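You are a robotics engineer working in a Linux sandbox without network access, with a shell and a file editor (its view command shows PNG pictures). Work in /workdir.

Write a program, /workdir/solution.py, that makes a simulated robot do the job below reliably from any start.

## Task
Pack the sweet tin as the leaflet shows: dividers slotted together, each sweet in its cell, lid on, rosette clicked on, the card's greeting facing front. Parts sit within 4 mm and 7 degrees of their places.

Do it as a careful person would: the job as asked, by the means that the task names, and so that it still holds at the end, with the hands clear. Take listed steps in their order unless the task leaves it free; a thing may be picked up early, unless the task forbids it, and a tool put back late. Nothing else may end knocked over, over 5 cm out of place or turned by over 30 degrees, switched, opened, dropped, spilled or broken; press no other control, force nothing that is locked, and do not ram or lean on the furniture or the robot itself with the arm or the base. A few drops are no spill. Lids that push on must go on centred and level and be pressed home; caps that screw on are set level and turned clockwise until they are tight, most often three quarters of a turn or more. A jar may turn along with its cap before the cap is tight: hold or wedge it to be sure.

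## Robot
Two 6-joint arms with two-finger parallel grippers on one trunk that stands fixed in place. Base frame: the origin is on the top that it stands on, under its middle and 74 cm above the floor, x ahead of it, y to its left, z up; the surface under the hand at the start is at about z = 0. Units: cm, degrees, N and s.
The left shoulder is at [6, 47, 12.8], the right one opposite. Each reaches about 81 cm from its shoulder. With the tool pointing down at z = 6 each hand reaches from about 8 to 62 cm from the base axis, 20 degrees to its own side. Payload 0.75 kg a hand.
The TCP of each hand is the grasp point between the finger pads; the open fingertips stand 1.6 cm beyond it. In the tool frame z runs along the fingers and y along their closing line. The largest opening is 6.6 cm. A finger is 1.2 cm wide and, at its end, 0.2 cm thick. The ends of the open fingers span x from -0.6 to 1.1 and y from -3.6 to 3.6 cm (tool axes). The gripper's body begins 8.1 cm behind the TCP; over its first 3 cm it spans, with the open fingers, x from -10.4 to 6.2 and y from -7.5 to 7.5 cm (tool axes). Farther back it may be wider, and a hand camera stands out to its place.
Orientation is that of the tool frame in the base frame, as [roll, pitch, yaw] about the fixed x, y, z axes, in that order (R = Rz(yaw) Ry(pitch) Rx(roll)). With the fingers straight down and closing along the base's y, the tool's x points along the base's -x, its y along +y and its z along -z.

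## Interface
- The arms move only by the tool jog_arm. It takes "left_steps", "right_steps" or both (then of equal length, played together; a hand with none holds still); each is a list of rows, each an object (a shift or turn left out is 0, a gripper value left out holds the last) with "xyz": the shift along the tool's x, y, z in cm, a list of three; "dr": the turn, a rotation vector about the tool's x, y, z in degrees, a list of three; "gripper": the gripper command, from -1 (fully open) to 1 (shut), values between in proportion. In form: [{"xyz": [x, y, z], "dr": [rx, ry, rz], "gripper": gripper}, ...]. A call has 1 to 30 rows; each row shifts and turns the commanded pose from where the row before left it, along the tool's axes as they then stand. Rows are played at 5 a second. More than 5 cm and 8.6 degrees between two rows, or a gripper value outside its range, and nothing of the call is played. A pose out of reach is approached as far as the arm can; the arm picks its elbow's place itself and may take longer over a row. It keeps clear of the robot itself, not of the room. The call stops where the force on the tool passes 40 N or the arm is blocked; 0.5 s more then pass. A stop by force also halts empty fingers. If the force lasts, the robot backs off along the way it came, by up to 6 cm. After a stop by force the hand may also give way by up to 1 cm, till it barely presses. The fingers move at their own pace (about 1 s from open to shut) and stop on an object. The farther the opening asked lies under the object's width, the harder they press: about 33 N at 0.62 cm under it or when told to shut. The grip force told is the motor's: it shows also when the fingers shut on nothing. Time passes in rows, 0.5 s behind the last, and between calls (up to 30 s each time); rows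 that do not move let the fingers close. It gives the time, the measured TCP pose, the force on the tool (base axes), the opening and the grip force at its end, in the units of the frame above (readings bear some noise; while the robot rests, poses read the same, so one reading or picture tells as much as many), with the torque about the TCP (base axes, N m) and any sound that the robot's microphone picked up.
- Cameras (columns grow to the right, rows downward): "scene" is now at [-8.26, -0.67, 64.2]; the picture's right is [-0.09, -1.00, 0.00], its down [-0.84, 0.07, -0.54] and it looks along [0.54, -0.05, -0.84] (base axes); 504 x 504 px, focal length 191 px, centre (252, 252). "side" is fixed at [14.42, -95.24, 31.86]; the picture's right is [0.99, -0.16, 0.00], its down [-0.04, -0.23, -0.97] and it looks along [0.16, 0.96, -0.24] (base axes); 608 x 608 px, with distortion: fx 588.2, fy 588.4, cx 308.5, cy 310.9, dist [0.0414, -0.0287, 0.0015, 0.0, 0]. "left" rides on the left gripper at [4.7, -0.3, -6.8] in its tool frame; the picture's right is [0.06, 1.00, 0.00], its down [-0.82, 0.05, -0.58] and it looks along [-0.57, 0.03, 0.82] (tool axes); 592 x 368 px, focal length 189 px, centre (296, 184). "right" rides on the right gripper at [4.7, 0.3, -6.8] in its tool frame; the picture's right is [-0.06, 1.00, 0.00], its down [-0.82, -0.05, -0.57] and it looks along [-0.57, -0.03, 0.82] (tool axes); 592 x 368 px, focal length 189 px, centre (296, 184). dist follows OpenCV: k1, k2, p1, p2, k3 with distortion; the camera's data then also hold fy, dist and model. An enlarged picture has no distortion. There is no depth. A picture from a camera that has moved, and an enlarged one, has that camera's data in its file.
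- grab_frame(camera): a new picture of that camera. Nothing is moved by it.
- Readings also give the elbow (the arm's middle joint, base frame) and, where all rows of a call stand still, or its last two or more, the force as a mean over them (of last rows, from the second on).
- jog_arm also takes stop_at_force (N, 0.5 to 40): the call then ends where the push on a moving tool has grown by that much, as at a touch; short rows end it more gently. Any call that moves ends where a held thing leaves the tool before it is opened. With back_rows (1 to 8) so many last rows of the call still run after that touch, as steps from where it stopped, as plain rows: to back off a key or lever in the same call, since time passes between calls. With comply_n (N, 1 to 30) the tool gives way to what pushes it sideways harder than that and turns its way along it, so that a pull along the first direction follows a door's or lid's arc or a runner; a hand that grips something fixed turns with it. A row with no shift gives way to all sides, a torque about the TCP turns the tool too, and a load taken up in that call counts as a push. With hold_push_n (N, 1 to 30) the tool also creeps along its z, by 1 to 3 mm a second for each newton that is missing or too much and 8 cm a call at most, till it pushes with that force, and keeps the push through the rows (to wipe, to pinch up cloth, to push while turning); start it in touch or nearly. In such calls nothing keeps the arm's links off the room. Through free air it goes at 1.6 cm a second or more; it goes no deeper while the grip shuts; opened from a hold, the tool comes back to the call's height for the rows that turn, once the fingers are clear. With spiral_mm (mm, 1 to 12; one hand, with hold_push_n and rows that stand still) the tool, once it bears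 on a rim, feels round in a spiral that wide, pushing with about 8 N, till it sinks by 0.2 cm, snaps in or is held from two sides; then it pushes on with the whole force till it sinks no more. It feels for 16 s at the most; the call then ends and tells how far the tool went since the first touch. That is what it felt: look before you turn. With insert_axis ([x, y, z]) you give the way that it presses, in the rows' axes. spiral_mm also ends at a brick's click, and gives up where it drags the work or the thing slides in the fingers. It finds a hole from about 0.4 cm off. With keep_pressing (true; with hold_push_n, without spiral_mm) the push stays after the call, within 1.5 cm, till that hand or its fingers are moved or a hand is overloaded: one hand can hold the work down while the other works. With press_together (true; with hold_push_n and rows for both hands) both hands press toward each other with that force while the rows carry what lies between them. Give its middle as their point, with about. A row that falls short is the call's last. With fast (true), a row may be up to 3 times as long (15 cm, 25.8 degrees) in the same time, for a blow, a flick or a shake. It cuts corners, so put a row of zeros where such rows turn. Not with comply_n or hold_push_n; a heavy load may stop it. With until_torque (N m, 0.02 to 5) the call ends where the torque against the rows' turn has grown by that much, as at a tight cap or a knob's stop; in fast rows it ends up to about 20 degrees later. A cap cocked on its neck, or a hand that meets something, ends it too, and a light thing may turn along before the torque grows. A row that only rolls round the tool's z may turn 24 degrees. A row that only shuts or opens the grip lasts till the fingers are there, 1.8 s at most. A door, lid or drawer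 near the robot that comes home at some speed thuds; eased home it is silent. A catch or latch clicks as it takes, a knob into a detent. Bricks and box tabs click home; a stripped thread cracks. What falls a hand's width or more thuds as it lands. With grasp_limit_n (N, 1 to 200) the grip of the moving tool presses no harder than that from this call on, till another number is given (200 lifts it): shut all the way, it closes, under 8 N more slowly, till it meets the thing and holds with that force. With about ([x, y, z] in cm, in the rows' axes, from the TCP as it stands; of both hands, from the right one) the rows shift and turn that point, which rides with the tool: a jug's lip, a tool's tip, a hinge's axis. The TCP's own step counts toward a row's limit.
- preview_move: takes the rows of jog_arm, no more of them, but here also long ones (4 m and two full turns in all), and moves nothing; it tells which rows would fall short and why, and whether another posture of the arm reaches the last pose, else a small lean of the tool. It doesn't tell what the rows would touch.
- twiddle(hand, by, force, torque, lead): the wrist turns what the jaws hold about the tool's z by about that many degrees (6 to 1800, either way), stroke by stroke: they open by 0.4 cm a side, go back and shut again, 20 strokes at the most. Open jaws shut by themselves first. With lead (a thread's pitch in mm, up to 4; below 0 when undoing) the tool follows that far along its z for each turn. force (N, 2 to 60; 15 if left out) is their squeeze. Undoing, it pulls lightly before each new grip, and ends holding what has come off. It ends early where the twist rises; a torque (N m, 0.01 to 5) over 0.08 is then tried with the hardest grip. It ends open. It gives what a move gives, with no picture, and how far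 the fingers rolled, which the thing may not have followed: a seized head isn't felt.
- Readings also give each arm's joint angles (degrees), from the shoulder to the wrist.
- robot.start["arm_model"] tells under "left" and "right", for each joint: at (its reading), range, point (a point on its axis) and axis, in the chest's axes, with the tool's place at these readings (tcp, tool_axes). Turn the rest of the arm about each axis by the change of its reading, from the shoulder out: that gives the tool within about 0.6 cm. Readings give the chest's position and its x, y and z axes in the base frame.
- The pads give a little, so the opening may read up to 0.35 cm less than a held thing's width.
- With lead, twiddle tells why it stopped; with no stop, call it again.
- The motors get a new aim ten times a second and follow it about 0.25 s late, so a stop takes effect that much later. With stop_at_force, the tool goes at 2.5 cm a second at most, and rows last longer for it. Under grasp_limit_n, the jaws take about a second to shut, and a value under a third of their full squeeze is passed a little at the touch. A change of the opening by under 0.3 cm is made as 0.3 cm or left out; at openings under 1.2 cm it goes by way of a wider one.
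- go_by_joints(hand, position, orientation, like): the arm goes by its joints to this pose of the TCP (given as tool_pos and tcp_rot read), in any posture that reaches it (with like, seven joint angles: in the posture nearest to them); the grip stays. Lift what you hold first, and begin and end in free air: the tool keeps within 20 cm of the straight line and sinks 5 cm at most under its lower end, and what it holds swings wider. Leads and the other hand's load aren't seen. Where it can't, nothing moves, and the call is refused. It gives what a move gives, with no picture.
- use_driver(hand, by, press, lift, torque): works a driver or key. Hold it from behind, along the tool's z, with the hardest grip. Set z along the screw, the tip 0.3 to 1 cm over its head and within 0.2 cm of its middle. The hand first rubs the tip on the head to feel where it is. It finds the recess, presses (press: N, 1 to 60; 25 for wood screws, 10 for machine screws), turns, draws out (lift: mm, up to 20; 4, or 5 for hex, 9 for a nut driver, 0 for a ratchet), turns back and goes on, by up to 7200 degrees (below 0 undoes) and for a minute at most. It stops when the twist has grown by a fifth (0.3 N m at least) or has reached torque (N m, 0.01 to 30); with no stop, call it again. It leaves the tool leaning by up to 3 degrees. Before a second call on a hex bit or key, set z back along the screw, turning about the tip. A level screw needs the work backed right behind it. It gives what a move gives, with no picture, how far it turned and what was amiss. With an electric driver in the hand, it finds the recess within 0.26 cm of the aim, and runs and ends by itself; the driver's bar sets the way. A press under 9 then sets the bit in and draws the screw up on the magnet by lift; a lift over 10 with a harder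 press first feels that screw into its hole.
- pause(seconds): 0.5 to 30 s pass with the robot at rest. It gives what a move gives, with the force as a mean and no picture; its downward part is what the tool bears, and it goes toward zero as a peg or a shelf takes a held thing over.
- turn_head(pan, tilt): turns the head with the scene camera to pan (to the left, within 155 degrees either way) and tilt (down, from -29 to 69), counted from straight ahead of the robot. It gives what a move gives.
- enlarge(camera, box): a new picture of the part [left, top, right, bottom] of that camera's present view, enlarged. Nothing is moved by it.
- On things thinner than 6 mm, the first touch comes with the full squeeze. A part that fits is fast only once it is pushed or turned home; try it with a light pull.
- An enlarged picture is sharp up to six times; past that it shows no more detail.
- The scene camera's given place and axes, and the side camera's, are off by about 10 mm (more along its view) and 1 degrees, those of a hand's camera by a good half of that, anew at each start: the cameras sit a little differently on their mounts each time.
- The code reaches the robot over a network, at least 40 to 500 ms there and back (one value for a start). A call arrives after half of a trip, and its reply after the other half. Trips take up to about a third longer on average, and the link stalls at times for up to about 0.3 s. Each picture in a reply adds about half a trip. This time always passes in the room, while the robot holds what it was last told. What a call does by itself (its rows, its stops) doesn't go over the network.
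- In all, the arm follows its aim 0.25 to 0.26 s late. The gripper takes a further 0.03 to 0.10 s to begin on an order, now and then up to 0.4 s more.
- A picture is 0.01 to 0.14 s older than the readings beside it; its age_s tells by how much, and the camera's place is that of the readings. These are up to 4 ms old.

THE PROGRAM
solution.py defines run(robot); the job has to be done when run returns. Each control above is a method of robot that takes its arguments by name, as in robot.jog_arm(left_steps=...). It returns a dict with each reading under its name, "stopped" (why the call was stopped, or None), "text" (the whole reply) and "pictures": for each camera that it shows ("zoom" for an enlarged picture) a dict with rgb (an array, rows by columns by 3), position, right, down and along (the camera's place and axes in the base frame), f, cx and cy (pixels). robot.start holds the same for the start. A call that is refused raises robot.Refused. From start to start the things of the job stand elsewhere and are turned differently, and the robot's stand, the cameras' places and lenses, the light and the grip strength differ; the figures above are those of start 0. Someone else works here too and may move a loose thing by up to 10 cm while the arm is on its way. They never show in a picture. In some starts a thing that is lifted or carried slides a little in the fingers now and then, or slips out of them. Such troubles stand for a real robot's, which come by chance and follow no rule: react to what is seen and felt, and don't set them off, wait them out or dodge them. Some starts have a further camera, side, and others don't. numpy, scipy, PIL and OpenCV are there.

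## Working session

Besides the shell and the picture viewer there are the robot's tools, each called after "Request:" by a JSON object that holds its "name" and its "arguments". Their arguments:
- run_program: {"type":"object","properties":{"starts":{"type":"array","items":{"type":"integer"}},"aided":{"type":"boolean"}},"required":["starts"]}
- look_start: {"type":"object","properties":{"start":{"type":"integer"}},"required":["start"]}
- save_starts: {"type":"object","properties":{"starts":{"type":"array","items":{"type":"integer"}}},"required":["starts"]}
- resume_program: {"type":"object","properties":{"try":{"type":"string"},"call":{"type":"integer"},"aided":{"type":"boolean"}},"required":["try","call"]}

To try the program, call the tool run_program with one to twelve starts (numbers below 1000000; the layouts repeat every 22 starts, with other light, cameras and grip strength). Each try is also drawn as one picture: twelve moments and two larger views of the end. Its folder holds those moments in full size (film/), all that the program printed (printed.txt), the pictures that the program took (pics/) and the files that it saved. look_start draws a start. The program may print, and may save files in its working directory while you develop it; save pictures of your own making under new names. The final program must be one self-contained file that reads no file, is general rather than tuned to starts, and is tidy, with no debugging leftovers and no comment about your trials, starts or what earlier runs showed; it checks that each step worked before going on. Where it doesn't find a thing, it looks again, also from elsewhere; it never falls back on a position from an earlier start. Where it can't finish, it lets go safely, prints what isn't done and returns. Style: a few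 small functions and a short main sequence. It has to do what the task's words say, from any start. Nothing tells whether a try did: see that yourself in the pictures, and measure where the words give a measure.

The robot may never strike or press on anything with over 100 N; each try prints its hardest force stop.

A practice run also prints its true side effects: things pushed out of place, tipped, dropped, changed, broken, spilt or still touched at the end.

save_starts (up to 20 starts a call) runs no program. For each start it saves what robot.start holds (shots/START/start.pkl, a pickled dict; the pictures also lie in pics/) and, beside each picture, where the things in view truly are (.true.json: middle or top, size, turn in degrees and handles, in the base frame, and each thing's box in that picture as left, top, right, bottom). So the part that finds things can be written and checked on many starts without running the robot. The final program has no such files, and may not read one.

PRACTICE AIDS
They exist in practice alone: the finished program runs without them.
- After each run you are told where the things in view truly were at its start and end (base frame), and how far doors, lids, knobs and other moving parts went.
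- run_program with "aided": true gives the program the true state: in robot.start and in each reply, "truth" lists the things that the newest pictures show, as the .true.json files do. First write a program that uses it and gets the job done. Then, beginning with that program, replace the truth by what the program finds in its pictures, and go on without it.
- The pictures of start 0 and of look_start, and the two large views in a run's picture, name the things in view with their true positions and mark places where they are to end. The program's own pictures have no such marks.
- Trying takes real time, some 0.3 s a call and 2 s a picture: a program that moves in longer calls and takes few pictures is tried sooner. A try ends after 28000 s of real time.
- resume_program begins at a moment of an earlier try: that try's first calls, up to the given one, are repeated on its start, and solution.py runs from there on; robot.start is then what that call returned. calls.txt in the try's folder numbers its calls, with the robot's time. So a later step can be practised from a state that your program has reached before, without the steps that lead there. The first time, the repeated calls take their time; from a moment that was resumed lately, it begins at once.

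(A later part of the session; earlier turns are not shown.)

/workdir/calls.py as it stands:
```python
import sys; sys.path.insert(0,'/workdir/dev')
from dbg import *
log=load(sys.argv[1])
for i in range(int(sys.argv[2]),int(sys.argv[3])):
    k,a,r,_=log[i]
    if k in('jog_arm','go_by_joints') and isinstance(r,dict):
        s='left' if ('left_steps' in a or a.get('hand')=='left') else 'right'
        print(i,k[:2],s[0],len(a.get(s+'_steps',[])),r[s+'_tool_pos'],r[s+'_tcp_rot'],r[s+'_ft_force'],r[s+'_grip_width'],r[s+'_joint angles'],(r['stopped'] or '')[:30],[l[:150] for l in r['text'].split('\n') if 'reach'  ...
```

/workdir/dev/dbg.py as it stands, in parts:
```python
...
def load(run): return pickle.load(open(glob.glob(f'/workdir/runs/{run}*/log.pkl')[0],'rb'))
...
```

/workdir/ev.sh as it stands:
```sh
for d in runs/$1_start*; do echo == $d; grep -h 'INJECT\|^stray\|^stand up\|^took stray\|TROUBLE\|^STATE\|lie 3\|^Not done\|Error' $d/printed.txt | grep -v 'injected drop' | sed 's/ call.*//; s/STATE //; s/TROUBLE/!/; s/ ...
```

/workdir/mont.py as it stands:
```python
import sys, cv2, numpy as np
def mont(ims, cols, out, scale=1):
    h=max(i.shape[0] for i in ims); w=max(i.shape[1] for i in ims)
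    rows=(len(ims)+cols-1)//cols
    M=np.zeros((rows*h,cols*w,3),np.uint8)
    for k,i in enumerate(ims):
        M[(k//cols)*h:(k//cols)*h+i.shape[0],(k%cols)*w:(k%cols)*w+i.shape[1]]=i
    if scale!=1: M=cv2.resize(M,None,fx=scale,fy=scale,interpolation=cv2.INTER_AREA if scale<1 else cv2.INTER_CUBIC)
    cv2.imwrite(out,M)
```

Request:
{"name": "run_program", "arguments": {"starts": [118,122,123,124,125,126,127,128]}}

```text
start 118: the program ran to its end; ended at 1649 s after 1234 calls; force stops 0; side effects: none; picture: runs/049_start118/film.png
truly, at the start (base frame, cm): sweet tin middle [42.7, 1.1, 2.3], turned -91.0 degrees; long divider middle [47.8, 30.5, 1.6], turned -90.0 degrees; long divider middle [51.3, 30.5, 1.6], turned -90.0 degrees; short divider middle [25.3, -23.0, 1.6], turned -90.0 degrees; short divider middle [28.7, -23.0, 1.6], turned -90.0 degrees; short divider middle [32.1, -23.0, 1.6], turned -90.0 degrees; carrot barfi middle [29.3, 40.6, 2.1], turned -20.0 degrees; pista peda middle [24.7, 29.8, 2.1], turned -33.0 degrees; coconut laddoo middle [26.8, 20.0, 2.1], turned 98.0 degrees; carrot barfi middle [12.1, 35.4, 1.7], turned -92.0 degrees; besan laddoo middle [14.5, 26.8, 1.7], turned 36.0 degrees; carrot barfi middle [40.8, 41.0, 2.1], turned 51.0 degrees; besan laddoo middle [33.8, 34.0, 2.1], turned 145.0 degrees; pista peda middle [33.8, 27.0, 2.1], turned -121.0 degrees; coconut laddoo middle [33.8, 20.0, 2.1], turned 4.0 degrees; besan laddoo middle [40.8, 34.0, 2.1], turned 98.0 degrees
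truly, at the end (base frame, cm): sweet tin middle [19.9, -0.5, 2.3], turned -90.0 degrees; long divider middle [22.7, -0.6, 1.8], turned -90.0 degrees; long divider middle [17.2, -0.6, 1.8], turned -90.0 degrees; short divider middle [19.9, 4.9, 1.8], turned 179.0 degrees; short divider middle [19.9, -6.1, 1.8], turned 180.0 degrees; short divider middle [19.9, -0.6, 1.8], turned 180.0 degrees; carrot barfi middle [25.3, 7.7, 2.3], turned -139.0 degrees; pista peda middle [19.8, -8.8, 2.3], turned -46.0 degrees; coconut laddoo middle [14.4, 7.8, 2.3], turned 98.0 degrees; carrot barfi middle [19.9, 2.2, 2.3], turned -77.0 degrees; besan laddoo middle [14.4, 2.3, 2.3], turned 82.0 degrees; carrot barfi middle [25.3, -8.8, 2.3], turned -158.0 degrees; besan laddoo middle [19.9, -3.5, 2.3], turned 131.0 degrees; pista peda middle [14.3, -3.4, 2.3], turned -120.0 degrees; coconut laddoo middle [25.4, -3.4, 2.3], turned -100.0 degrees; besan laddoo middle [19.9, 7.8, 2.3], turned 54.0 degrees
nspect card 1.22 [0.92 0.93] [ 0.21 -0.05  0.05  0.44 -0.05  0.09]
STATE s20 call 1233 time 1643.7
-----------------------------------------------------------------------------------------------------------------------------------------------------------------------------------------------------------------------------------------------------------------------------------------------------------------------------------------------------------------------------------------------------------------------------------------------------------------------------------------------------------------------------------------------------------------------------------------------------------------------------------------------------------------------------------------------------------------------------------------------------------------------------------------------------------------------------------------------------------------------------------------------------------------------------------------------------------------------------------------------------------------------------------------------------------------------------------------------------------------------------------------------------------------------------------------------------------------------------------------------------------------------------------------------------------------------------------------------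-------------------------------------------------------------------------------------------------------------------------------------------------------------------------------------------------------------------------------------------------------------------------------------------------------------------------------------------------------------------------------------------------------------------------------------------------------------------------------------------------------------------------------------------------------------------------------------------------------------------------------------------------------------------------------------------------------------------------------------------------------------------------------------------------------------------------------------------------------------------------------------------------------------------------------------------------------------------------------------------------------------------------------------------------------------------------------------------------------------------------------------------------

start 122: the program ran to its end; ended at 1430 s after 954 calls; force stops 0; side effects: none; picture: runs/049_start122/film.png
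truly, at the start (base frame, cm): sweet tin middle [43.6, 1.1, 2.3], turned -86.0 degrees; long divider middle [47.8, 30.5, 1.6], turned -90.0 degrees; long divider middle [51.3, 30.5, 1.6], turned -90.0 degrees; short divider middle [25.3, -23.0, 1.6], turned -90.0 degrees; short divider middle [28.7, -23.0, 1.6], turned -90.0 degrees; short divider middle [32.1, -23.0, 1.6], turned -90.0 degrees; carrot barfi middle [27.4, 38.4, 2.1], turned 96.0 degrees; pista peda middle [26.8, 32.7, 2.1], turned -101.0 degrees; coconut laddoo middle [26.8, 20.0, 2.1], turned 98.0 degrees; carrot barfi middle [33.8, 41.0, 2.1], turned -168.0 degrees; besan laddoo middle [16.5, 22.7, 1.7], turned -16.0 degrees; carrot barfi middle [40.8, 41.0, 2.1], turned 51.0 degrees; besan laddoo middle [12.6, 30.5, 1.7], turned 173.0 degrees; pista peda middle [20.5, 34.8, 1.7], turned -177.0 degrees; coconut laddoo middle [33.8, 20.0, 2.1], turned 4.0 degrees; besan laddoo middle [40.8, 34.0, 2.1], turned 98.0 degrees
truly, at the end (base frame, cm): sweet tin middle [19.1, 0.0, 2.3], turned -90.0 degrees; long divider middle [21.8, 0.0, 1.8], turned -90.0 degrees; long divider middle [16.3, 0.0, 1.8], turned -90.0 degrees; short divider middle [19.1, 5.5, 1.8], turned 180.0 degrees; short divider middle [19.0, -5.5, 1.8], turned -180.0 degrees; short divider middle [19.1, 0.0, 1.8], turned -180.0 degrees; carrot barfi middle [19.2, 2.8, 2.3], turned 66.0 degrees; pista peda middle [19.0, -8.3, 2.3], turned -135.0 degrees; coconut laddoo middle [13.4, 8.3, 2.3], turned 97.0 degrees; carrot barfi middle [24.6, 8.4, 2.3], turned 72.0 degrees; besan laddoo middle [19.1, 8.3, 2.3], turned -17.0 degrees; carrot barfi middle [24.5, -8.2, 2.3], turned -159.0 degrees; besan laddoo middle [13.5, 2.8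, 2.3], turned -157.0 degrees; pista peda middle [13.5, -2.7, 2.3], turned -162.0 degrees; coconut laddoo middle [24.5, -2.7, 2.3], turned 48.0 degrees; besan laddoo middle [19.1, -2.7, 2.3], turned 68.0 degrees
inspect card 1.19 [0.87 0.94] [ 0.16 -0.    0.01 -0.1  -0.31 -0.09]
STATE s20 call 953 time 1424.5
-------------------------------------------------------------------------------------------------------------------------------------------------------------------------------------------------------------------------------------------------------------------------------------------------------------------------------------------------------------------------------------------------------------------------------------------------------------------------------------------------------------------------------------------------------------------------------------------------------------------------------------------------------------------------------------------------------------------------------------------------------------------------------------------------------------------------------------------------------------------------------------------------------------------------------------------------------------------------------------------------------------------------------------------------------------------------------------------------------------------------------------------------------------------------------------------------------------------------------------------------------------------------------------------------------------------------------------------------------------------------------------------------------------------------------------------------------------------------------------------------------------------------------------------------------------------------------------------------------------------------------------------------------------------------------------------------------------------------------------------------------------------------------------------------------------------------------------------------------------------------------------------------------------------------------------------------------------------------------------------------------------------------------------------------------------------------------------------------------------------------------------------------------------------------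-----------------------------------------------------------------------------------------------------------------------------------------------------------------------------------------------------------------------------------------------------------------------------------------------------------------------

start 123: the program ran to its end; ended at 1496 s after 1011 calls; force stops 0; side effects: none; picture: runs/049_start123/film.png
truly, at the start (base frame, cm): sweet tin middle [43.0, 5.7, 2.3], turned -92.0 degrees; long divider middle [47.8, 35.5, 1.6], turned -90.0 degrees; long divider middle [51.3, 35.5, 1.6], turned -90.0 degrees; short divider middle [25.3, -18.0, 1.6], turned -90.0 degrees; short divider middle [28.7, -18.0, 1.6], turned -90.0 degrees; short divider middle [32.1, -18.0, 1.6], turned -90.0 degrees; carrot barfi middle [14.9, 32.0, 1.7], turned 157.0 degrees; pista peda middle [26.8, 32.0, 2.1], turned 4.0 degrees; coconut laddoo middle [26.8, 25.0, 2.1], turned 98.0 degrees; carrot barfi middle [18.9, 50.2, 1.7], turned 128.0 degrees; besan laddoo middle [26.8, 39.0, 2.1], turned -43.0 degrees; carrot barfi middle [40.8, 46.0, 2.1], turned 51.0 degrees; besan laddoo middle [33.3, 44.9, 2.1], turned -155.0 degrees; pista peda middle [33.8, 32.0, 2.1], turned -121.0 degrees; coconut laddoo middle [33.8, 25.0, 2.1], turned 4.0 degrees; besan laddoo middle [40.8, 39.0, 2.1], turned 98.0 degrees
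truly, at the end (base frame, cm): sweet tin middle [20.5, 4.0, 2.3], turned -90.0 degrees; long divider middle [23.3, 4.1, 1.8], turned -91.0 degrees; long divider middle [17.8, 4.2, 1.8], turned -90.0 degrees; short divider middle [20.6, 9.6, 1.8], turned 179.0 degrees; short divider middle [20.5, -1.4, 1.8], turned 179.0 degrees; short divider middle [20.6, 4.1, 1.8], turned 180.0 degrees; carrot barfi middle [20.6, 6.9, 2.3], turned 172.0 degrees; pista peda middle [26.0, 6.9, 2.3], turned 34.0 degrees; coconut laddoo middle [25.9, 1.3, 2.3], turned 144.0 degrees; carrot barfi middle [25.9, -4.2, 2.3], turned -109.0 degrees; besan laddoo middle [15.1, 7.0, 2.3], turned -58.0 degrees; carrot barfi middle [26.1, 12.3, 2.3], turned -83.0 degrees; besan laddoo middle [20.5, 1.3, 2.3], turned 161.0 degrees; pista peda middle [20.6, -4.2, 2.3], turned 179.0 degrees; coconut laddoo middle [15.1, 12.5, 2.3], turned 5.0 degrees; besan laddoo middle [20.6, 12.4, 2.3], turned 54.0 degrees
inspect card 1.2 [0.91 0.9 ] [ 0.07 -0.05  0.05  0.25 -0.06 -0.22]
STATE s20 call 1010 time 1489.8
-------------------------------------------------------------------------------------------------------------------------------------------------------------------------------------------------------------------------------------------------------------------------------------------------------------------------------------------------------------------------------------------------------------------------------------------------------------------------------------------------------------------------------------------------------------------------------------------------------------------------------------------------------------------------------------------------------------------------------------------------------------------------------------------------------------------------------------------------------------------------------------------------------------------------------------------------------------------------------------------------------------------------------------------------------------------------------------------------------------------------------------------------------------------------------------------------------------------------------------------------------------------------------------------------------------------------------------------------------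-----------------------------------------------------------------------------------------------------------------------------------------------------------------------------------------------------------------------------------------------------------------------------------------------------------------------------------------------------------------------------------------------------------------------------------------------------------------------------------------------------------------------------------------------------------------------------------------------------------------------------------------------------------------------------------------------------------------------------------------------------------------------------------------------------------------------------------------------------------------------------------------------------------------------------------------------------------------------------------------------------------------------------------------------------------------------------------------------------------------------------------------

start 124: the program ran to its end; ended at 1157 s after 699 calls; force stops 0; side effects: none; picture: runs/049_start124/film.png
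truly, at the start (base frame, cm): sweet tin middle [40.5, 0.9, 2.3], turned -96.0 degrees; long divider middle [47.8, 30.5, 1.6], turned -90.0 degrees; long divider middle [51.3, 30.5, 1.6], turned -90.0 degrees; short divider middle [25.3, -23.0, 1.6], turned -90.0 degrees; short divider middle [28.7, -23.0, 1.6], turned -90.0 degrees; short divider middle [32.1, -23.0, 1.6], turned -90.0 degrees; carrot barfi middle [26.8, 41.0, 2.1], turned -90.0 degrees; pista peda middle [16.4, 28.0, 1.7], turned 22.0 degrees; coconut laddoo middle [26.8, 20.0, 2.1], turned 98.0 degrees; carrot barfi middle [33.8, 41.0, 2.1], turned -168.0 degrees; besan laddoo middle [26.8, 34.0, 2.1], turned -43.0 degrees; carrot barfi middle [40.8, 41.0, 2.1], turned 51.0 degrees; besan laddoo middle [33.1, 28.6, 2.1], turned 72.0 degrees; pista peda middle [12.8, 36.1, 1.7], turned 122.0 degrees; coconut laddoo middle [33.8, 20.0, 2.1], turned 4.0 degrees; besan laddoo middle [40.8, 34.0, 2.1], turned 98.0 degrees
truly, at the end (base frame, cm): sweet tin middle [19.9, -1.4, 2.3], turned -90.0 degrees; long divider middle [33.7, 0.7, 0.1], turned -100.0 degrees; long divider middle [22.6, -1.4, 1.8], turned -90.0 degrees; short divider middle [25.3, -23.0, 1.6], turned -90.0 degrees; short divider middle [28.7, -23.0, 1.6], turned -90.0 degrees; short divider middle [32.1, -23.0, 1.6], turned -90.0 degrees; carrot barfi middle [26.8, 41.0, 2.1], turned -90.0 degrees; pista peda middle [16.4, 28.0, 1.7], turned 22.0 degrees; coconut laddoo middle [26.8, 20.0, 2.1], turned 98.0 degrees; carrot barfi middle [33.8, 41.0, 2.1], turned -168.0 degrees; besan laddoo middle [26.8, 34.0, 2.1], turned -43.0 degrees; carrot barfi middle [40.8, 41.0, 2.1], turned 51.0 degrees; besan laddoo middle [33.1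, 28.6, 2.1], turned 72.0 degrees; pista peda middle [12.8, 36.1, 1.7], turned 122.0 degrees; coconut laddoo middle [33.8, 20.0, 2.1], turned 4.0 degrees; besan laddoo middle [40.8, 34.0, 2.1], turned 98.0 degrees
a peda, pista peda, pista peda, coconut laddoo, coconut laddoo, coconut laddoo, lid, rosette, card
-----------------------------------------------------------------------------------------------------------------------------------------------------------------------------------------------------------------------------------------------------------------------------------------------------------------------------------------------------------------------------------------------------------------------------------------------------------------------------------------------------------------------------------------------------------------------------------------------------------------------------------------------------------------------------------------------------------------------------------------------------------------------------------------------------------------------------------------------------------------------------------------------------------------------------------------------------------------------------------------------------------------------------------------------------------------------------------------------------------------------------------------------------------------------------------------------------------------------------------------------------------------------------------------------------------------------------------------------------------------------------------------------------------------------------------------------------------------------------------------------------------------------------------------------------------------------------------------------------------------------------------------------------------------------------------------------------------------------------------------------------------------------------------------------------------------------------------------------------------------------------------------------------------------------------------------------------------------------------------------------------------------------------------------------------------------------------------------------------------------------------------------------------------------------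-------------------------------------------------------------------------------------------------------------------------------------------------------------------------------------------------------------------------------------------------------------------------------------------------------------------------

start 125: the program ran to its end; ended at 1561 s after 959 calls; force stops 0; side effects: none; picture: runs/049_start125/film.png
truly, at the start (base frame, cm): sweet tin middle [40.5, -3.3, 2.3], turned -93.0 degrees; long divider middle [47.8, 25.5, 1.6], turned -90.0 degrees; long divider middle [51.3, 25.5, 1.6], turned -90.0 degrees; short divider middle [25.3, -28.0, 1.6], turned -90.0 degrees; short divider middle [28.7, -28.0, 1.6], turned -90.0 degrees; short divider middle [32.1, -28.0, 1.6], turned -90.0 degrees; carrot barfi middle [15.6, 22.4, 1.7], turned 164.0 degrees; pista peda middle [26.8, 22.0, 2.1], turned 4.0 degrees; coconut laddoo middle [26.8, 15.0, 2.1], turned 98.0 degrees; carrot barfi middle [12.1, 28.5, 1.7], turned 100.0 degrees; besan laddoo middle [28.0, 34.4, 2.1], turned -176.0 degrees; carrot barfi middle [40.8, 36.0, 2.1], turned 51.0 degrees; besan laddoo middle [29.5, 28.1, 2.1], turned -112.0 degrees; pista peda middle [19.9, 30.1, 1.7], turned -74.0 degrees; coconut laddoo middle [33.8, 15.0, 2.1], turned 4.0 degrees; besan laddoo middle [40.8, 29.0, 2.1], turned 98.0 degrees
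truly, at the end (base frame, cm): sweet tin middle [19.6, -2.2, 2.3], turned -90.0 degrees; long divider middle [22.3, -2.2, 1.8], turned -90.0 degrees; long divider middle [16.9, -2.2, 1.8], turned -90.0 degrees; short divider middle [19.7, 3.3, 1.8], turned 180.0 degrees; short divider middle [19.6, -7.8, 1.8], turned 180.0 degrees; short divider middle [19.6, -2.2, 1.8], turned 180.0 degrees; carrot barfi middle [19.6, 0.4, 2.3], turned -167.0 degrees; pista peda middle [25.1, 0.6, 2.3], turned 49.0 degrees; coconut laddoo middle [14.1, -10.4, 2.3], turned -158.0 degrees; carrot barfi middle [25.1, -10.4, 2.3], turned -50.0 degrees; besan laddoo middle [19.7, 6.1, 2.3], turned 154.0 degrees; carrot barfi middle [25.1, 6.2, 2.3], turned -69.0 degrees; besan laddoo middle [14.1, 0.5, 2.3], turned -97.0 degrees; pista peda middle [19.7, -10.5, 2.3], turned 105.0 degrees; coconut laddoo middle [14.2, 6.2, 2.3], turned 3.0 degrees; besan laddoo middle [19.6, -4.9, 2.3], turned 82.0 degrees
inspect card 0.95 [0.79 0.62] [ 0.16  0.06  0.08 -2.91  0.42  0.42]
STATE s20 call 958 time 1555.0
------------------------------------------------------------------------------------------------------------------------------------------------------------------------------------------------------------------------------------------------------------------------------------------------------------------------------------------------------------------------------------------------------------------------------------------------------------------------------------------------------------------------------------------------------------------------------------------------------------------------------------------------------------------------------------------------------------------------------------------------------------------------------------------------------------------------------------------------------------------------------------------------------------------------------------------------------------------------------------------------------------------------------------------------------------------------------------------------------------------------------------------------------------------------------------------------------------------------------------------------------------------------------------------------------------------------------------------------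------------------------------------------------------------------------------------------------------------------------------------------------------------------------------------------------------------------------------------------------------------------------------------------------------------------------------------------------------------------------------------------------------------------------------------------------------------------------------------------------------------------------------------------------------------------------------------------------------------------------------------------------------------------------------------------------------------------------------------------------------------------------------------------------------------------------------------------------------------------------------------------------------------------------------------------------------------------------------------------------------------------------------------------------------------------------------------------------------------------------------------------------

start 126: the program ran to its end; ended at 1317 s after 991 calls; force stops 0; side effects: none; picture: runs/049_start126/film.png
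truly, at the start (base frame, cm): sweet tin middle [43.7, 0.7, 2.3], turned -89.0 degrees; long divider middle [47.8, 30.5, 1.6], turned -90.0 degrees; long divider middle [51.3, 30.5, 1.6], turned -90.0 degrees; short divider middle [25.3, -23.0, 1.6], turned -90.0 degrees; short divider middle [28.7, -23.0, 1.6], turned -90.0 degrees; short divider middle [32.1, -23.0, 1.6], turned -90.0 degrees; carrot barfi middle [18.2, 35.3, 1.7], turned 162.0 degrees; pista peda middle [27.3, 28.7, 2.1], turned 101.0 degrees; coconut laddoo middle [26.8, 20.0, 2.1], turned 98.0 degrees; carrot barfi middle [27.7, 35.3, 2.1], turned 15.0 degrees; besan laddoo middle [20.4, 43.6, 1.7], turned -54.0 degrees; carrot barfi middle [40.8, 41.0, 2.1], turned 51.0 degrees; besan laddoo middle [12.6, 23.1, 1.7], turned -178.0 degrees; pista peda middle [34.2, 34.8, 2.1], turned -42.0 degrees; coconut laddoo middle [33.8, 20.0, 2.1], turned 4.0 degrees; besan laddoo middle [40.8, 34.0, 2.1], turned 98.0 degrees
truly, at the end (base frame, cm): sweet tin middle [20.5, 0.3, 2.3], turned -89.0 degrees; long divider middle [23.3, 0.2, 1.8], turned -89.0 degrees; long divider middle [17.7, 0.1, 1.8], turned -89.0 degrees; short divider middle [20.5, 5.7, 1.8], turned -179.0 degrees; short divider middle [20.6, -5.3, 1.8], turned -179.0 degrees; short divider middle [20.5, 0.2, 1.8], turned -179.0 degrees; carrot barfi middle [20.5, 3.1, 2.3], turned 163.0 degrees; pista peda middle [20.7, -8.1, 2.3], turned 86.0 degrees; coconut laddoo middle [15.1, -8.2, 2.3], turned -158.0 degrees; carrot barfi middle [26.1, -8.0, 2.3], turned 176.0 degrees; besan laddoo middle [14.9, 3.0, 2.3], turned -69.0 degrees; carrot barfi middle [25.8, 8.6, 2.3], turned -69.0 degrees; besan laddoo middle [20.3, 8.7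, 2.3], turned -162.0 degrees; pista peda middle [15.0, -2.6, 2.3], turned -42.0 degrees; coconut laddoo middle [26.1, -2.4, 2.3], turned 47.0 degrees; besan laddoo middle [20.5, -2.5, 2.3], turned 68.0 degrees
6 0.44]
inspect card 1.19 [0.9 0.9] [0.12 0.01 0.07 0.39 0.16 0.44]
STATE s20 call 990 time 1312.7
--------------------------------------------------------------------------------------------------------------------------------------------------------------------------------------------------------------------------------------------------------------------------------------------------------------------------------------------------------------------------------------------------------------------------------------------------------------------------------------------------------------------------------------------------------------------------------------------------------------------------------------------------------------------------------------------------------------------------------------------------------------------------------------------------------------------------------------------------------------------------------------------------------------------------------------------------------------------------------------------------------------------------------------------------------------------------------------------------------------------------------------------------------------------------------------------------------------------------------------------------------------------------------------------------------------------------------------------------------------------------------------------------------------------------------------------------------------------------------------------------------------------------------------------------------------------------------------------------------------------------------------------------------------------------------------------------------------------------------------------------------------------------------------------------------------------------------------------------------------------------------------------------------------------------------------------------------------------------------------------------------------------------------------------------------------------------------------------------------------------------------------------------------------------------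----------------------------------------------------------------------------------------------------------------------------------------------------------------------------------------------------------------------------------------------------------------------------------------------------------------------

start 127: the program ran to its end; ended at 1472 s after 1002 calls; force stops 0; side effects: none; picture: runs/049_start127/film.png
truly, at the start (base frame, cm): sweet tin middle [37.8, -4.3, 2.3], turned -86.0 degrees; long divider middle [42.8, 25.5, 1.6], turned -90.0 degrees; long divider middle [46.3, 25.5, 1.6], turned -90.0 degrees; short divider middle [20.3, -28.0, 1.6], turned -90.0 degrees; short divider middle [23.7, -28.0, 1.6], turned -90.0 degrees; short divider middle [27.1, -28.0, 1.6], turned -90.0 degrees; carrot barfi middle [26.4, 37.6, 2.1], turned 96.0 degrees; pista peda middle [7.4, 30.3, 1.7], turned 103.0 degrees; coconut laddoo middle [21.8, 15.0, 2.1], turned 98.0 degrees; carrot barfi middle [9.3, 23.4, 1.7], turned -6.0 degrees; besan laddoo middle [19.5, 37.3, 2.1], turned -176.0 degrees; carrot barfi middle [35.8, 36.0, 2.1], turned 51.0 degrees; besan laddoo middle [22.5, 31.1, 2.1], turned 92.0 degrees; pista peda middle [28.7, 28.7, 2.1], turned 50.0 degrees; coconut laddoo middle [28.8, 15.0, 2.1], turned 4.0 degrees; besan laddoo middle [35.8, 29.0, 2.1], turned 98.0 degrees
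truly, at the end (base frame, cm): sweet tin middle [19.8, -2.5, 2.3], turned -90.0 degrees; long divider middle [22.5, -2.5, 1.8], turned -90.0 degrees; long divider middle [17.1, -2.5, 1.8], turned -90.0 degrees; short divider middle [19.8, 3.0, 1.8], turned 179.0 degrees; short divider middle [19.8, -8.0, 1.8], turned 179.0 degrees; short divider middle [19.8, -2.5, 1.8], turned -180.0 degrees; carrot barfi middle [25.3, 5.7, 2.3], turned -9.0 degrees; pista peda middle [14.2, -5.3, 2.3], turned 162.0 degrees; coconut laddoo middle [14.2, -10.8, 2.3], turned -157.0 degrees; carrot barfi middle [19.8, 0.3, 2.3], turned 39.0 degrees; besan laddoo middle [14.3, 0.3, 2.3], turned -176.0 degrees; carrot barfi middle [25.2, -10.8, 2.3], turned -161.0 degrees; besan laddoo middle [19.8, 5.8, 2.3], turned 77.0 degrees; pista peda middle [19.7, -10.8, 2.3], turned -126.0 degrees; coconut laddoo middle [14.3, 5.7, 2.3], turned 19.0 degrees; besan laddoo middle [19.7, -5.1, 2.3], turned 82.0 degrees
nspect card 1.22 [0.92 0.93] [-0.03 -0.03  0.04  0.37  0.01  0.32]
STATE s20 call 1001 time 1466.6
---------------------------------------------------------------------------------------------------------------------------------------------------------------------------------------------------------------------------------------------------------------------------------------------------------------------------------------------------------------------------------------------------------------------------------------------------------------------------------------------------------------------------------------------------------------------------------------------------------------------------------------------------------------------------------------------------------------------------------------------------------------------------------------------------------------------------------------------------------------------------------------------------------------------------------------------------------------------------------------------------------------------------------------------------------------------------------------------------------------------------------------------------------------------------------------------------------------------------------------------------------------------------------------------------------------------------------------------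---------------------------------------------------------------------------------------------------------------------------------------------------------------------------------------------------------------------------------------------------------------------------------------------------------------------------------------------------------------------------------------------------------------------------------------------------------------------------------------------------------------------------------------------------------------------------------------------------------------------------------------------------------------------------------------------------------------------------------------------------------------------------------------------------------------------------------------------------------------------------------------------------------------------------------------------------------------------------------------------------------------------------------------------------------------------------------------------------------------------------------------------------

start 128: the program ran to its end; ended at 2500 s after 1520 calls; force stops 0; side effects: none; picture: runs/049_start128/film.png
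truly, at the start (base frame, cm): sweet tin middle [42.4, 1.3, 2.3], turned -90.0 degrees; long divider middle [38.5, 39.8, 1.6], turned 0.0 degrees; long divider middle [38.5, 43.3, 1.6], turned 0.0 degrees; short divider middle [25.3, -23.0, 1.6], turned -90.0 degrees; short divider middle [28.7, -23.0, 1.6], turned -90.0 degrees; short divider middle [32.1, -23.0, 1.6], turned -90.0 degrees; carrot barfi middle [11.6, 32.8, 1.7], turned 25.0 degrees; pista peda middle [19.3, 40.1, 1.7], turned -85.0 degrees; coconut laddoo middle [49.0, 18.8, 2.1], turned -172.0 degrees; carrot barfi middle [28.0, 25.8, 2.1], turned -78.0 degrees; besan laddoo middle [19.3, 24.2, 1.7], turned -109.0 degrees; carrot barfi middle [28.0, 32.8, 2.1], turned 141.0 degrees; besan laddoo middle [35.3, 21.3, 2.1], turned 52.0 degrees; pista peda middle [42.0, 25.8, 2.1], turned -31.0 degrees; coconut laddoo middle [49.0, 25.8, 2.1], turned 94.0 degrees; besan laddoo middle [35.0, 32.8, 2.1], turned -172.0 degrees
truly, at the end (base frame, cm): sweet tin middle [19.7, -1.0, 2.3], turned -87.0 degrees; long divider middle [22.5, -0.8, 1.8], turned -87.0 degrees; long divider middle [17.0, -1.0, 1.8], turned -87.0 degrees; short divider middle [19.5, 4.6, 1.8], turned -178.0 degrees; short divider middle [20.0, -6.4, 1.8], turned -178.0 degrees; short divider middle [19.7, -0.9, 1.8], turned -178.0 degrees; carrot barfi middle [19.7, 1.9, 2.3], turned 58.0 degrees; pista peda middle [14.3, -3.8, 2.3], turned -84.0 degrees; coconut laddoo middle [14.7, -9.4, 2.3], turned -170.0 degrees; carrot barfi middle [25.7, -9.0, 2.3], turned 68.0 degrees; besan laddoo middle [19.4, 7.5, 2.3], turned -107.0 degrees; carrot barfi middle [24.8, 7.5, 2.3], turned 37.0 degrees; besan laddoo middle [19.9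, -3.6, 2.3], turned 54.0 degrees; pista peda middle [25.1, 2.0, 2.3], turned 0.0 degrees; coconut laddoo middle [25.3, -3.5, 2.3], turned 27.0 degrees; besan laddoo middle [14.0, 1.7, 2.3], turned -171.0 degrees
nspect card 1.25 [0.95 0.92] [ 0.06 -0.04  0.04  0.29  0.08  0.25]
STATE s20 call 1519 time 2493.8
------------------------------------------------------------------------------------------------------------------------------------------------------------------------------------------------------------------------------------------------------------------------------------------------------------------------------------------------------------------------------------------------------------------------------------------------------------------------------------------------------------------------------------------------------------------------------------------------------------------------------------------------------------------------------------------------------------------------------------------------------------------------------------------------------------------------------------------------------------------------------------------------------------------------------------------------------------------------------------------------------------------------------------------------------------------------------------------------------------------------------------------------------------------------------------------------------------------------------------------------------------------------------------------------------------------------------------------------------------------------------------------------------------------------------------------------------------------------------------------------------------------------------------------------------------------------------------------------------------------------------------------------------------------------------------------------------------------------------------------------------------------------------------------------------------------------------------------------------------------------------------------------------------------------------------------------------------------------------------------------------------------------------------------------------------------------------------------------------------------------------------------------------------------------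------------------------------------------------------------------------------------------------------------------------------------------------------------------------------------------------------------------------------------------------------------------------------------------------------------------------
```

```bash
cd /workdir; bash ev.sh 049 1200; grep -v '^  #' runs/049_start124/printed.txt | cut -c1-170 | head -90
```

```text
== runs/049_start118
! the left hand does not see the tin where it should be|s0|s1|s2|s3|s4|s5|s6|s7|! the R is not between the fingers|! the R does not line up|! something is in the way of the left hand|s8|s9|s10|s11|s12|s13|s14|s15|s16|s17|s18|s19|s20|

== runs/049_start122
s0|s1|s2|s3|s4|s5|s6|s7|s8|s9|s10|s11|s12|s13|s14|s15|s16|s17|s18|s19|s20|

== runs/049_start123
s0|s1|s2|s3|s4|s5|s6|s7|s8|s9|s10|s11|! stopped in row 7 the held thing left the tool|! stopped in row 19 the held thing left the tool|s12|s13|s14|s15|s16|s17|s18|s19|s20|

== runs/049_start124
s0|! stopped in row 29 the held thing left the tool|! the long divider is not where it was|s1|! the long divider is not where it was|! no long divider is to be seen|! the long divider is not where it was|! no long divider is to be seen|! the long divider is not where it was|! no long divider is to be seen|! the long divider is not where it was|Not done, as the long divider is not where it was: long divider, short divider, short divider, short|

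== runs/049_start125
s0|s1|s2|s3|s4|s5|s6|s7|s8|s9|s10|s11|s12|s13|s14|s15|s16|s17|s18|! the rosette is not where it was|s19|s20|

== runs/049_start126
s0|s1|s2|s3|s4|s5|! stopped in row 7 the held thing left the tool|s6|s7|s8|s9|s10|s11|s12|s13|s14|s15|s16|s17|s18|s19|s20|

== runs/049_start127
s0|s1|s2|s3|s4|s5|s6|s7|s8|s9|s10|s11|s12|s13|s14|s15|! stopped in row 8 the held thing left the tool|s16|s17|s18|s19|s20|

== runs/049_start128
s0|! the long divider is not between the fingers|s1|s2|s3|! the short divider does not go in|s4|s5|! stopped in row 8 the held thing left the tool|s6|! stopped in row 19 the held thing left the tool| #322|stray R 3 [27.53 17.35 2.13] 96.0 8.8|stand up 0.97 [ 22.86 -29.8 72.51] [0.02 0. 0. ] 4.7 33.0 [12. 18. 1.75]|took 3.64|s7|s8|s9|s10|s11|s12|! stopped in row 6 the held thing left the tool|s13|s14|! stopped in row 24 the held thing left the tool| #514|stray W 3 [24.01 -3.57 2.05] 118.0 1.1| #515|stray W 3 [29.98 -0.83 1.87] 100.0 7.3|stand up 2.01 [ 0. -0. 0.] [ 0. -0.03 -0. ] 4.7 65.0 [36. -7.5 1.75]|took 3.64| #540|stray W 3 [37.45 -7.41 1.89] 100.0 7.5|stand up 1.92 [-1.96 14.91 14.91] [-0.02 -0.07 0. ] 4.6 51.0 [ 12. -18. 1.75]|took 3.64| #564|stray W 3 [ 13.67 -18.07 1.91] 102.0 7.7|stand up 1.38 [ 0. 28. 0.] [ 0. -0.02 0. ] 4.7 39.0 [34.5 -6. 1.75]|took 3.67|s15|s16|s17|s18|s19|s20|

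tin [40.44  3.85  0.    0.    0.   84.63] berth [20.   1.4  0.   0.   0.  90. ]
calibrated left 3 0.66 [ 0.   -0.01 -0.14  0.5   2.63 -1.14] [1.1  1.94 0.02 0.   0.   1.4 ] 3 [ 0.63 -0.3  -0.96  0.27  0.11 -0.32] [0.01 0.01 0.03]
took tin 0.26 [-0.09  0.01 -0.06 -0.17  0.06  0.14]
calibrated left 6 0.84 [ 0.   -0.44  0.25  0.25  2.37 -1.01] [0.85 1.95 0.08 0.   0.   1.49] 6 [ 0.63 -0.3  -0.95  0.28  0.08 -0.35] [0.01 0.01 0.02]
calibrated right 6 0.67 [ 0.    0.91 -0.77 -4.33  2.29  0.38] [-0.55  2.61  0.09  0.    0.    1.73] 6 [-0.18 -0.1   0.28  0.08  0.2   0.01] [0.01 0.01 0.01]
ready [ 19.68   1.85   0.     0.     0.   -89.44]
STATE s0 call 92 time 157.3
plan long divider left 4.08 [ 47.12  33.47   0.68  -0.     0.   -89.37] [ 22.43   1.88   0.6    0.     0.   -89.44] [ 0. -0.  0.]
took long divider 0.09 [-0.06  0.01 -0.03 -0.14 -0.07  0.28]
TROUBLE the left arm fell short: stopped in row 29 (left hand): the held thing left the tool; the commanded pose is now the measured one
tin [ 17.08   1.24   0.     0.     0.   -87.35] berth [ 20.    1.2   0.    0.    0.  -90. ]
took tin 0.26 [ 0.13  0.04  0.06 -0.03  0.03 -0.17]
plan long divider right 4.01 [ 32.3  -20.7    0.47  -0.    -0.    90.72] [22.56  1.33  0.6   0.    0.   90.88] [ 0. -0.  0.]
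TROUBLE the long divider is not where it was
tin [ 19.81   1.29   0.     0.     0.   -89.13] berth [ 20.    1.2   0.    0.    0.  -90. ]
plan long divider left 4.08 [ 50.63  33.54   0.47  -0.     0.   -89.21] [ 22.56   1.33   0.6    0.     0.   -89.13] [ 0. -0.  0.]
took long divider 0.09 [-0.05  0.02 -0.19 -0.03 -0.11 -0.19]
stage 0 miss [-0.17  0.25  1.56 -0.03  0.3  -0.22] held [ 6.23  0.04 -3.18  0.29 -0.11  0.34]
stage 0 miss [ 0.02 -0.15 -0.08 -0.03 -0.58 -0.01] held [ 6.22  0.04 -3.18  0.28 -0.12  0.35]
stage 1 miss [-0.03  0.05 -0.02 -0.23  0.03  0.14] held [ 6.22  0.04 -3.18  0.28 -0.12  0.35]
down [-0.09 -0.01  1.45 -0.02  0.23 -0.15] [0.5, 0.2, -1.1]
down [ 0.05 -0.01  0.01 -0.12 -0.07 -0.04] [-1.3, 4.4, -1.3]
inspect long divider 0.62 [0.7  0.58] [ 0.05  0.03 -0.01 -0.    0.06 -0.13]
STATE s1 call 294 time 490.5
plan long divider right 3.99 [ 32.29 -20.7    0.59  -0.    -0.    90.76] [17.1   1.49  0.6   0.    0.   90.89] [ 0. -0.  0.]
TROUBLE the long divider is not where it was
tin [ 19.81   1.29   0.     0.     0.   -89.13] berth [ 20.    1.2   0.    0.    0.  -90. ]
TROUBLE no long divider is to be seen
tin [ 19.81   1.29   0.     0.     0.   -89.13] berth [ 20.    1.2   0.    0.    0.  -90. ]
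TROUBLE no long divider is to be seen
tin [ 19.81   1.29   0.     0.     0.   -89.12] berth [ 20.    1.2   0.    0.    0.  -90. ]
plan long divider right 4.17 [ 32.29 -20.7    0.56  -0.    -0.    90.71] [17.06  1.25  0.6   0.    0.   90.88] [ 0. 10.  0.]
TROUBLE the long divider is not where it was
tin [ 19.81   1.29   0.     0.     0.   -89.12] berth [ 20.    1.2   0.    0.    0.  -90. ]
TROUBLE no long divider is to be seen
tin [ 19.81   1.29   0.     0.     0.   -89.12] berth [ 20.    1.2   0.    0.    0.  -90. ]
plan long divider right 4.17 [ 32.32 -20.9    0.48  -0.    -0.    90.73] [17.06  1.25  0.6   0.    0.   90.88] [  0. -10.   0.]
TROUBLE the long divider is not where it was
tin [ 19.81   1.29   0.     0.     0.   -89.12] berth [ 20.    1.2   0.    0.    0.  -90. ]
TROUBLE no long divider is to be seen
tin [ 19.81   1.29   0.     0.     0.   -89.12] berth [ 20.    1.2   0.    0.    0.  -90. ]
plan long divider right 4.23 [ 32.28 -20.7    0.56   0.    -0.   -89.27] [17.06  1.25  0.6   0.    0.   90.88] [ 0. -0.  0.]
TROUBLE the long divider is not where it was
Not done, as the long divider is not where it was: long divider, short divider, short divider, short divider, carrot barfi, carrot barfi, carrot barfi, besan laddoo, besa
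--------------------------------------------------------------------------------------------------------------------------------------------------------------------------
```

View /workdir/runs/049_start124/film.png

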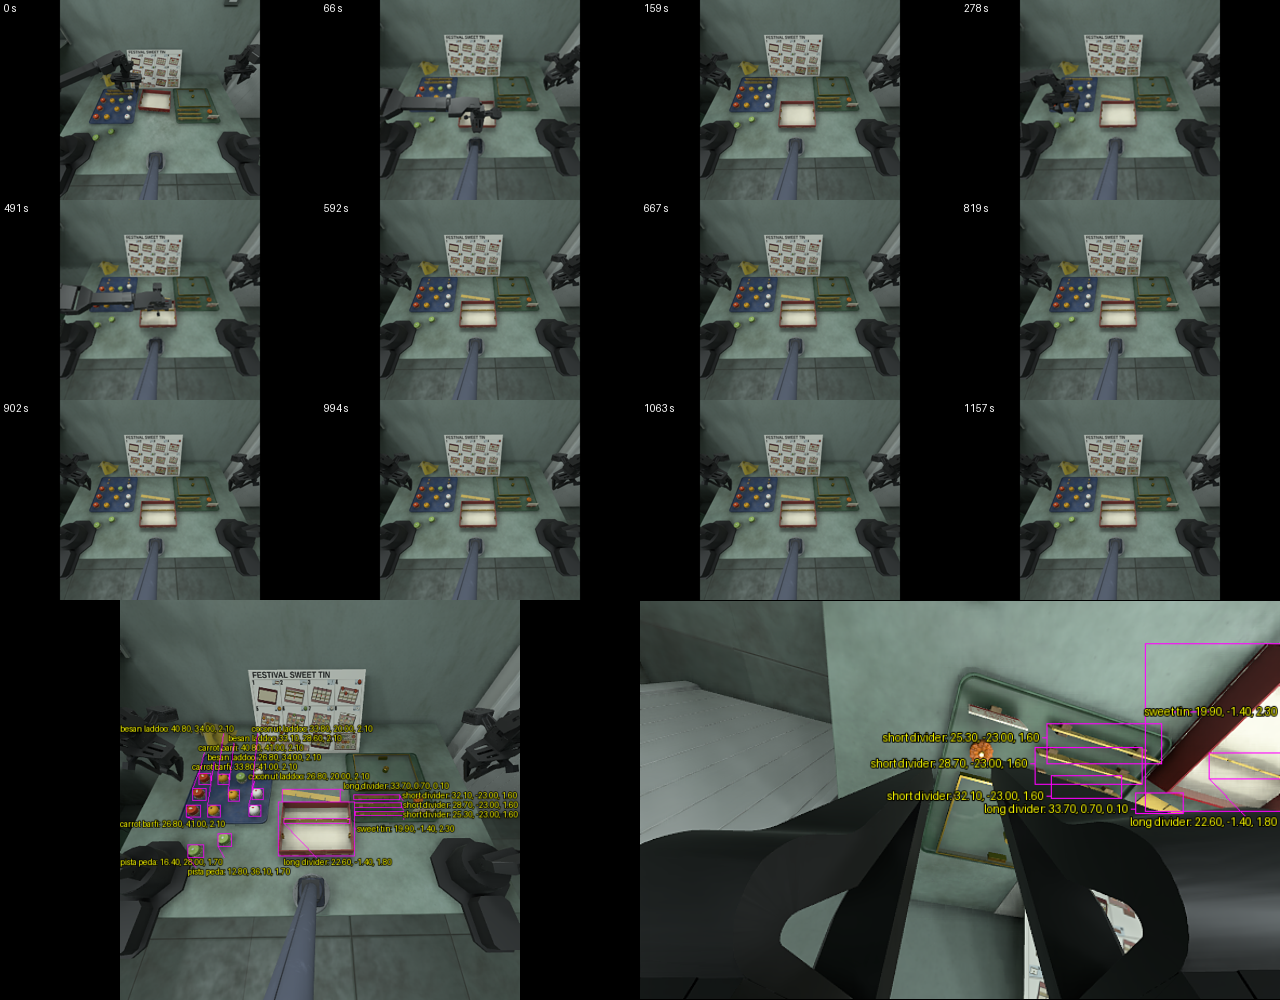

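```bash
cd /workdir && python calls.py 049_start124 108 140 | cut -c1-170; python - <<'E'
import sys; sys.path.insert(0,'/workdir/dev')
from dbg import *
log=load('049_start124')
for i in range(92,140):
    k,a,r,_=log[i]
    if isinstance(r,dict) and (r.get('stopped') or r.get('heard')):
        print(i,r['text'][-500:], len(a.get('left_steps',[])))
E
sed -n '/^STATE s0/,/^TROUBLE/p' runs/049_start124/printed.txt | cut -c1-150; ls runs/049_start124/film; grep -c . runs/049_start124/calls.txt; grep -l 'left the tool' runs/0[34]*/printed.txt | wc -l; for f in runs/0[34]*/printed.txt; do awk -v f=$f '/^plan/{p=$2" "$3} /left the tool/{print f, p}' $f; done | awk '{print $2,$3}' | sort | uniq -c
```

```text
109 jo l 8 [47.87, 36.57, 3.55] [177.6, 0.4, 90.5] [1.0, -0.5, -0.2] 1.74 [14.1, 21.2, 0.0, 99.1, -0.3, 57.3, -75.3]  []
110 jo l 5 [47.83, 36.59, 3.42] [177.7, 0.4, 90.2] [4.6, -1.7, -0.5] 1.74 [14.1, 21.3, 0.0, 99.2, -0.3, 57.2, -75.7]  []
114 jo l 2 [47.82, 36.6, 3.44] [177.7, 0.4, 90.1] [1.3, -0.8, -0.4] 0.09 [14.1, 21.3, 0.0, 99.2, -0.3, 57.2, -75.7]  []
115 jo l 8 [47.83, 36.61, 5.52] [177.4, 0.6, 90.1] [4.1, -1.6, 0.0] 0.09 [14.0, 19.2, 0.0, 98.0, -0.1, 60.2, -75.8]  []
116 jo l 7 [47.84, 36.58, 9.71] [177.2, 0.7, 90.1] [0.9, 0.0, -0.7] 0.09 [14.0, 15.9, 0.0, 94.3, 0.0, 66.9, -75.9]  []
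117 jo l 30 [22.22, 4.65, 9.31] [178.8, 2.0, 89.8] [-0.6, 1.8, 2.0] 0.0 [69.2, 20.6, 0.0, 88.0, -0.5, 69.2, -20.8] stopped in row 29 (left hand): []
118 jo l 2 [22.21, 4.66, 9.31] [178.8, 1.9, 89.8] [-0.5, 1.6, -0.8] 0.81 [69.2, 20.6, 0.0, 88.0, -0.5, 69.2, -20.8]  []
119 jo l 3 [22.13, 4.85, 10.77] [179.3, 0.4, 89.8] [0.7, -1.0, -4.9] 0.81 [69.3, 20.4, 0.0, 85.3, -0.5, 73.7, -20.8]  []
120 go l 0 [22.14, 4.83, 10.85] [179.3, 0.5, 89.8] [0.6, -0.6, -1.4] 0.81 [69.3, 20.3, 0.0, 85.2, -0.5, 73.8, -20.8]  []
121 jo l 15 [26.98, 37.03, 22.05] [-179.9, 2.7, 159.6] [0.0, 0.2, -0.1] 0.81 [25.5, -25.8, 0.0, 116.6, -0.1, 86.6, 5.0]  []
132 jo l 2 [27.06, 37.13, 22.12] [-179.9, 2.7, 159.7] [-1.6, 0.2, -2.2] 2.0 [25.2, -25.8, 0.0, 116.5, -0.1, 86.7, 4.9]  []
134 jo r 2 [25.34, -41.96, 22.04] [176.2, 3.5, -161.4] [-1.2, -0.5, -1.0] 1.94 [10.4, -32.4, 0.0, 121.3, 4.2, 88.3, -8.4]  []
136 jo r 20 [7.75, -1.61, 9.78] [175.9, 2.6, -89.9] [-0.1, -1.1, -1.6] 1.94 [85.9, 20.4, 0.0, 87.4, 4.5, 70.0, -5.8]  []
138 jo r 6 [7.89, -1.73, 7.22] [176.3, 2.8, -90.3] [0.5, -2.9, -0.5] 1.94 [85.9, 21.7, 0.0, 90.5, 4.2, 65.3, -5.6]  []
139 jo r 5 [7.77, -1.56, 7.13] [176.0, 2.6, -90.4] [-1.3, 0.5, -0.9] 1.94 [85.9, 22.2, 0.0, 89.9, 4.6, 65.6, -5.6]  []
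117 rce: [0.49, -0.02, -0.08]
right_moment: [0.02, -0.02, -0.01]
right_grip_width: 6.61
right_finger_force: 0.0
right_joint angles: [10.4, -32.4, 0.0, 121.3, 4.3, 88.3, -8.4]
right_elbow: [-4.9, -49.01, 41.31]
left joints allow a turn about the tool's z of: [150.0, -190.0]
chest position: [0.0, -0.0, 12.82]
chest axes: [[1.0, 0.0, 0.0], [0.0, 1.0, 0.0], [0.0, 0.0, 1.0]]
head pan, tilt: [0.1, 58.0]
stopped in row 29 (left hand): the held thing left the tool; the commanded pose is now the measured one 30
STATE s0 call 92 time 157.3
  #22 scene long divider q0.98 n169 [47.12 33.47  0.68 90.63]
  #23 scene long divider q0.97 n173 [50.54 33.48  0.74 90.63]
  #25 scene long divider q0.52 n426 [ 25.37 -20.1    0.66  90.72]
  #26 scene long divider q0.55 n405 [ 32.09 -20.3    0.74  90.77]
  #27 scene long divider q0.54 n416 [ 28.69 -20.1    0.76  90.72]
plan long divider left 4.08 [ 47.12  33.47   0.68  -0.     0.   -89.37] [ 22.43   1.88   0.6    0.     0.   -89.44] [ 0. -0.  0.]
  #32 long divider q0.92 w0.81 n356 d [-0.15 -0.23 -0.04 -0.    0.    0.33]
  #33 long divider q0.89 w0.54 n367 d [-0.01 -0.02  0.01 -0.    0.   -0.03]
  #34 long divider q0.89 w0.62 n367 d [-0.05  0.04  0.03 -0.    0.    0.08]
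took long divider 0.09 [-0.06  0.01 -0.03 -0.14 -0.07  0.28]
TROUBLE the left arm fell short: stopped in row 29 (left hand): the held thing left the tool; the commanded pose is now the measured one
00_0s.png
01_66s.png
02_159s.png
03_278s.png
04_491s.png
05_592s.png
06_667s.png
07_819s.png
08_902s.png
09_994s.png
10_1063s.png
11_1157s.png
699
29
      9 besan laddoo
     11 carrot barfi
     18 coconut laddoo
      1 lid right
      1 long divider
      8 pista peda
```

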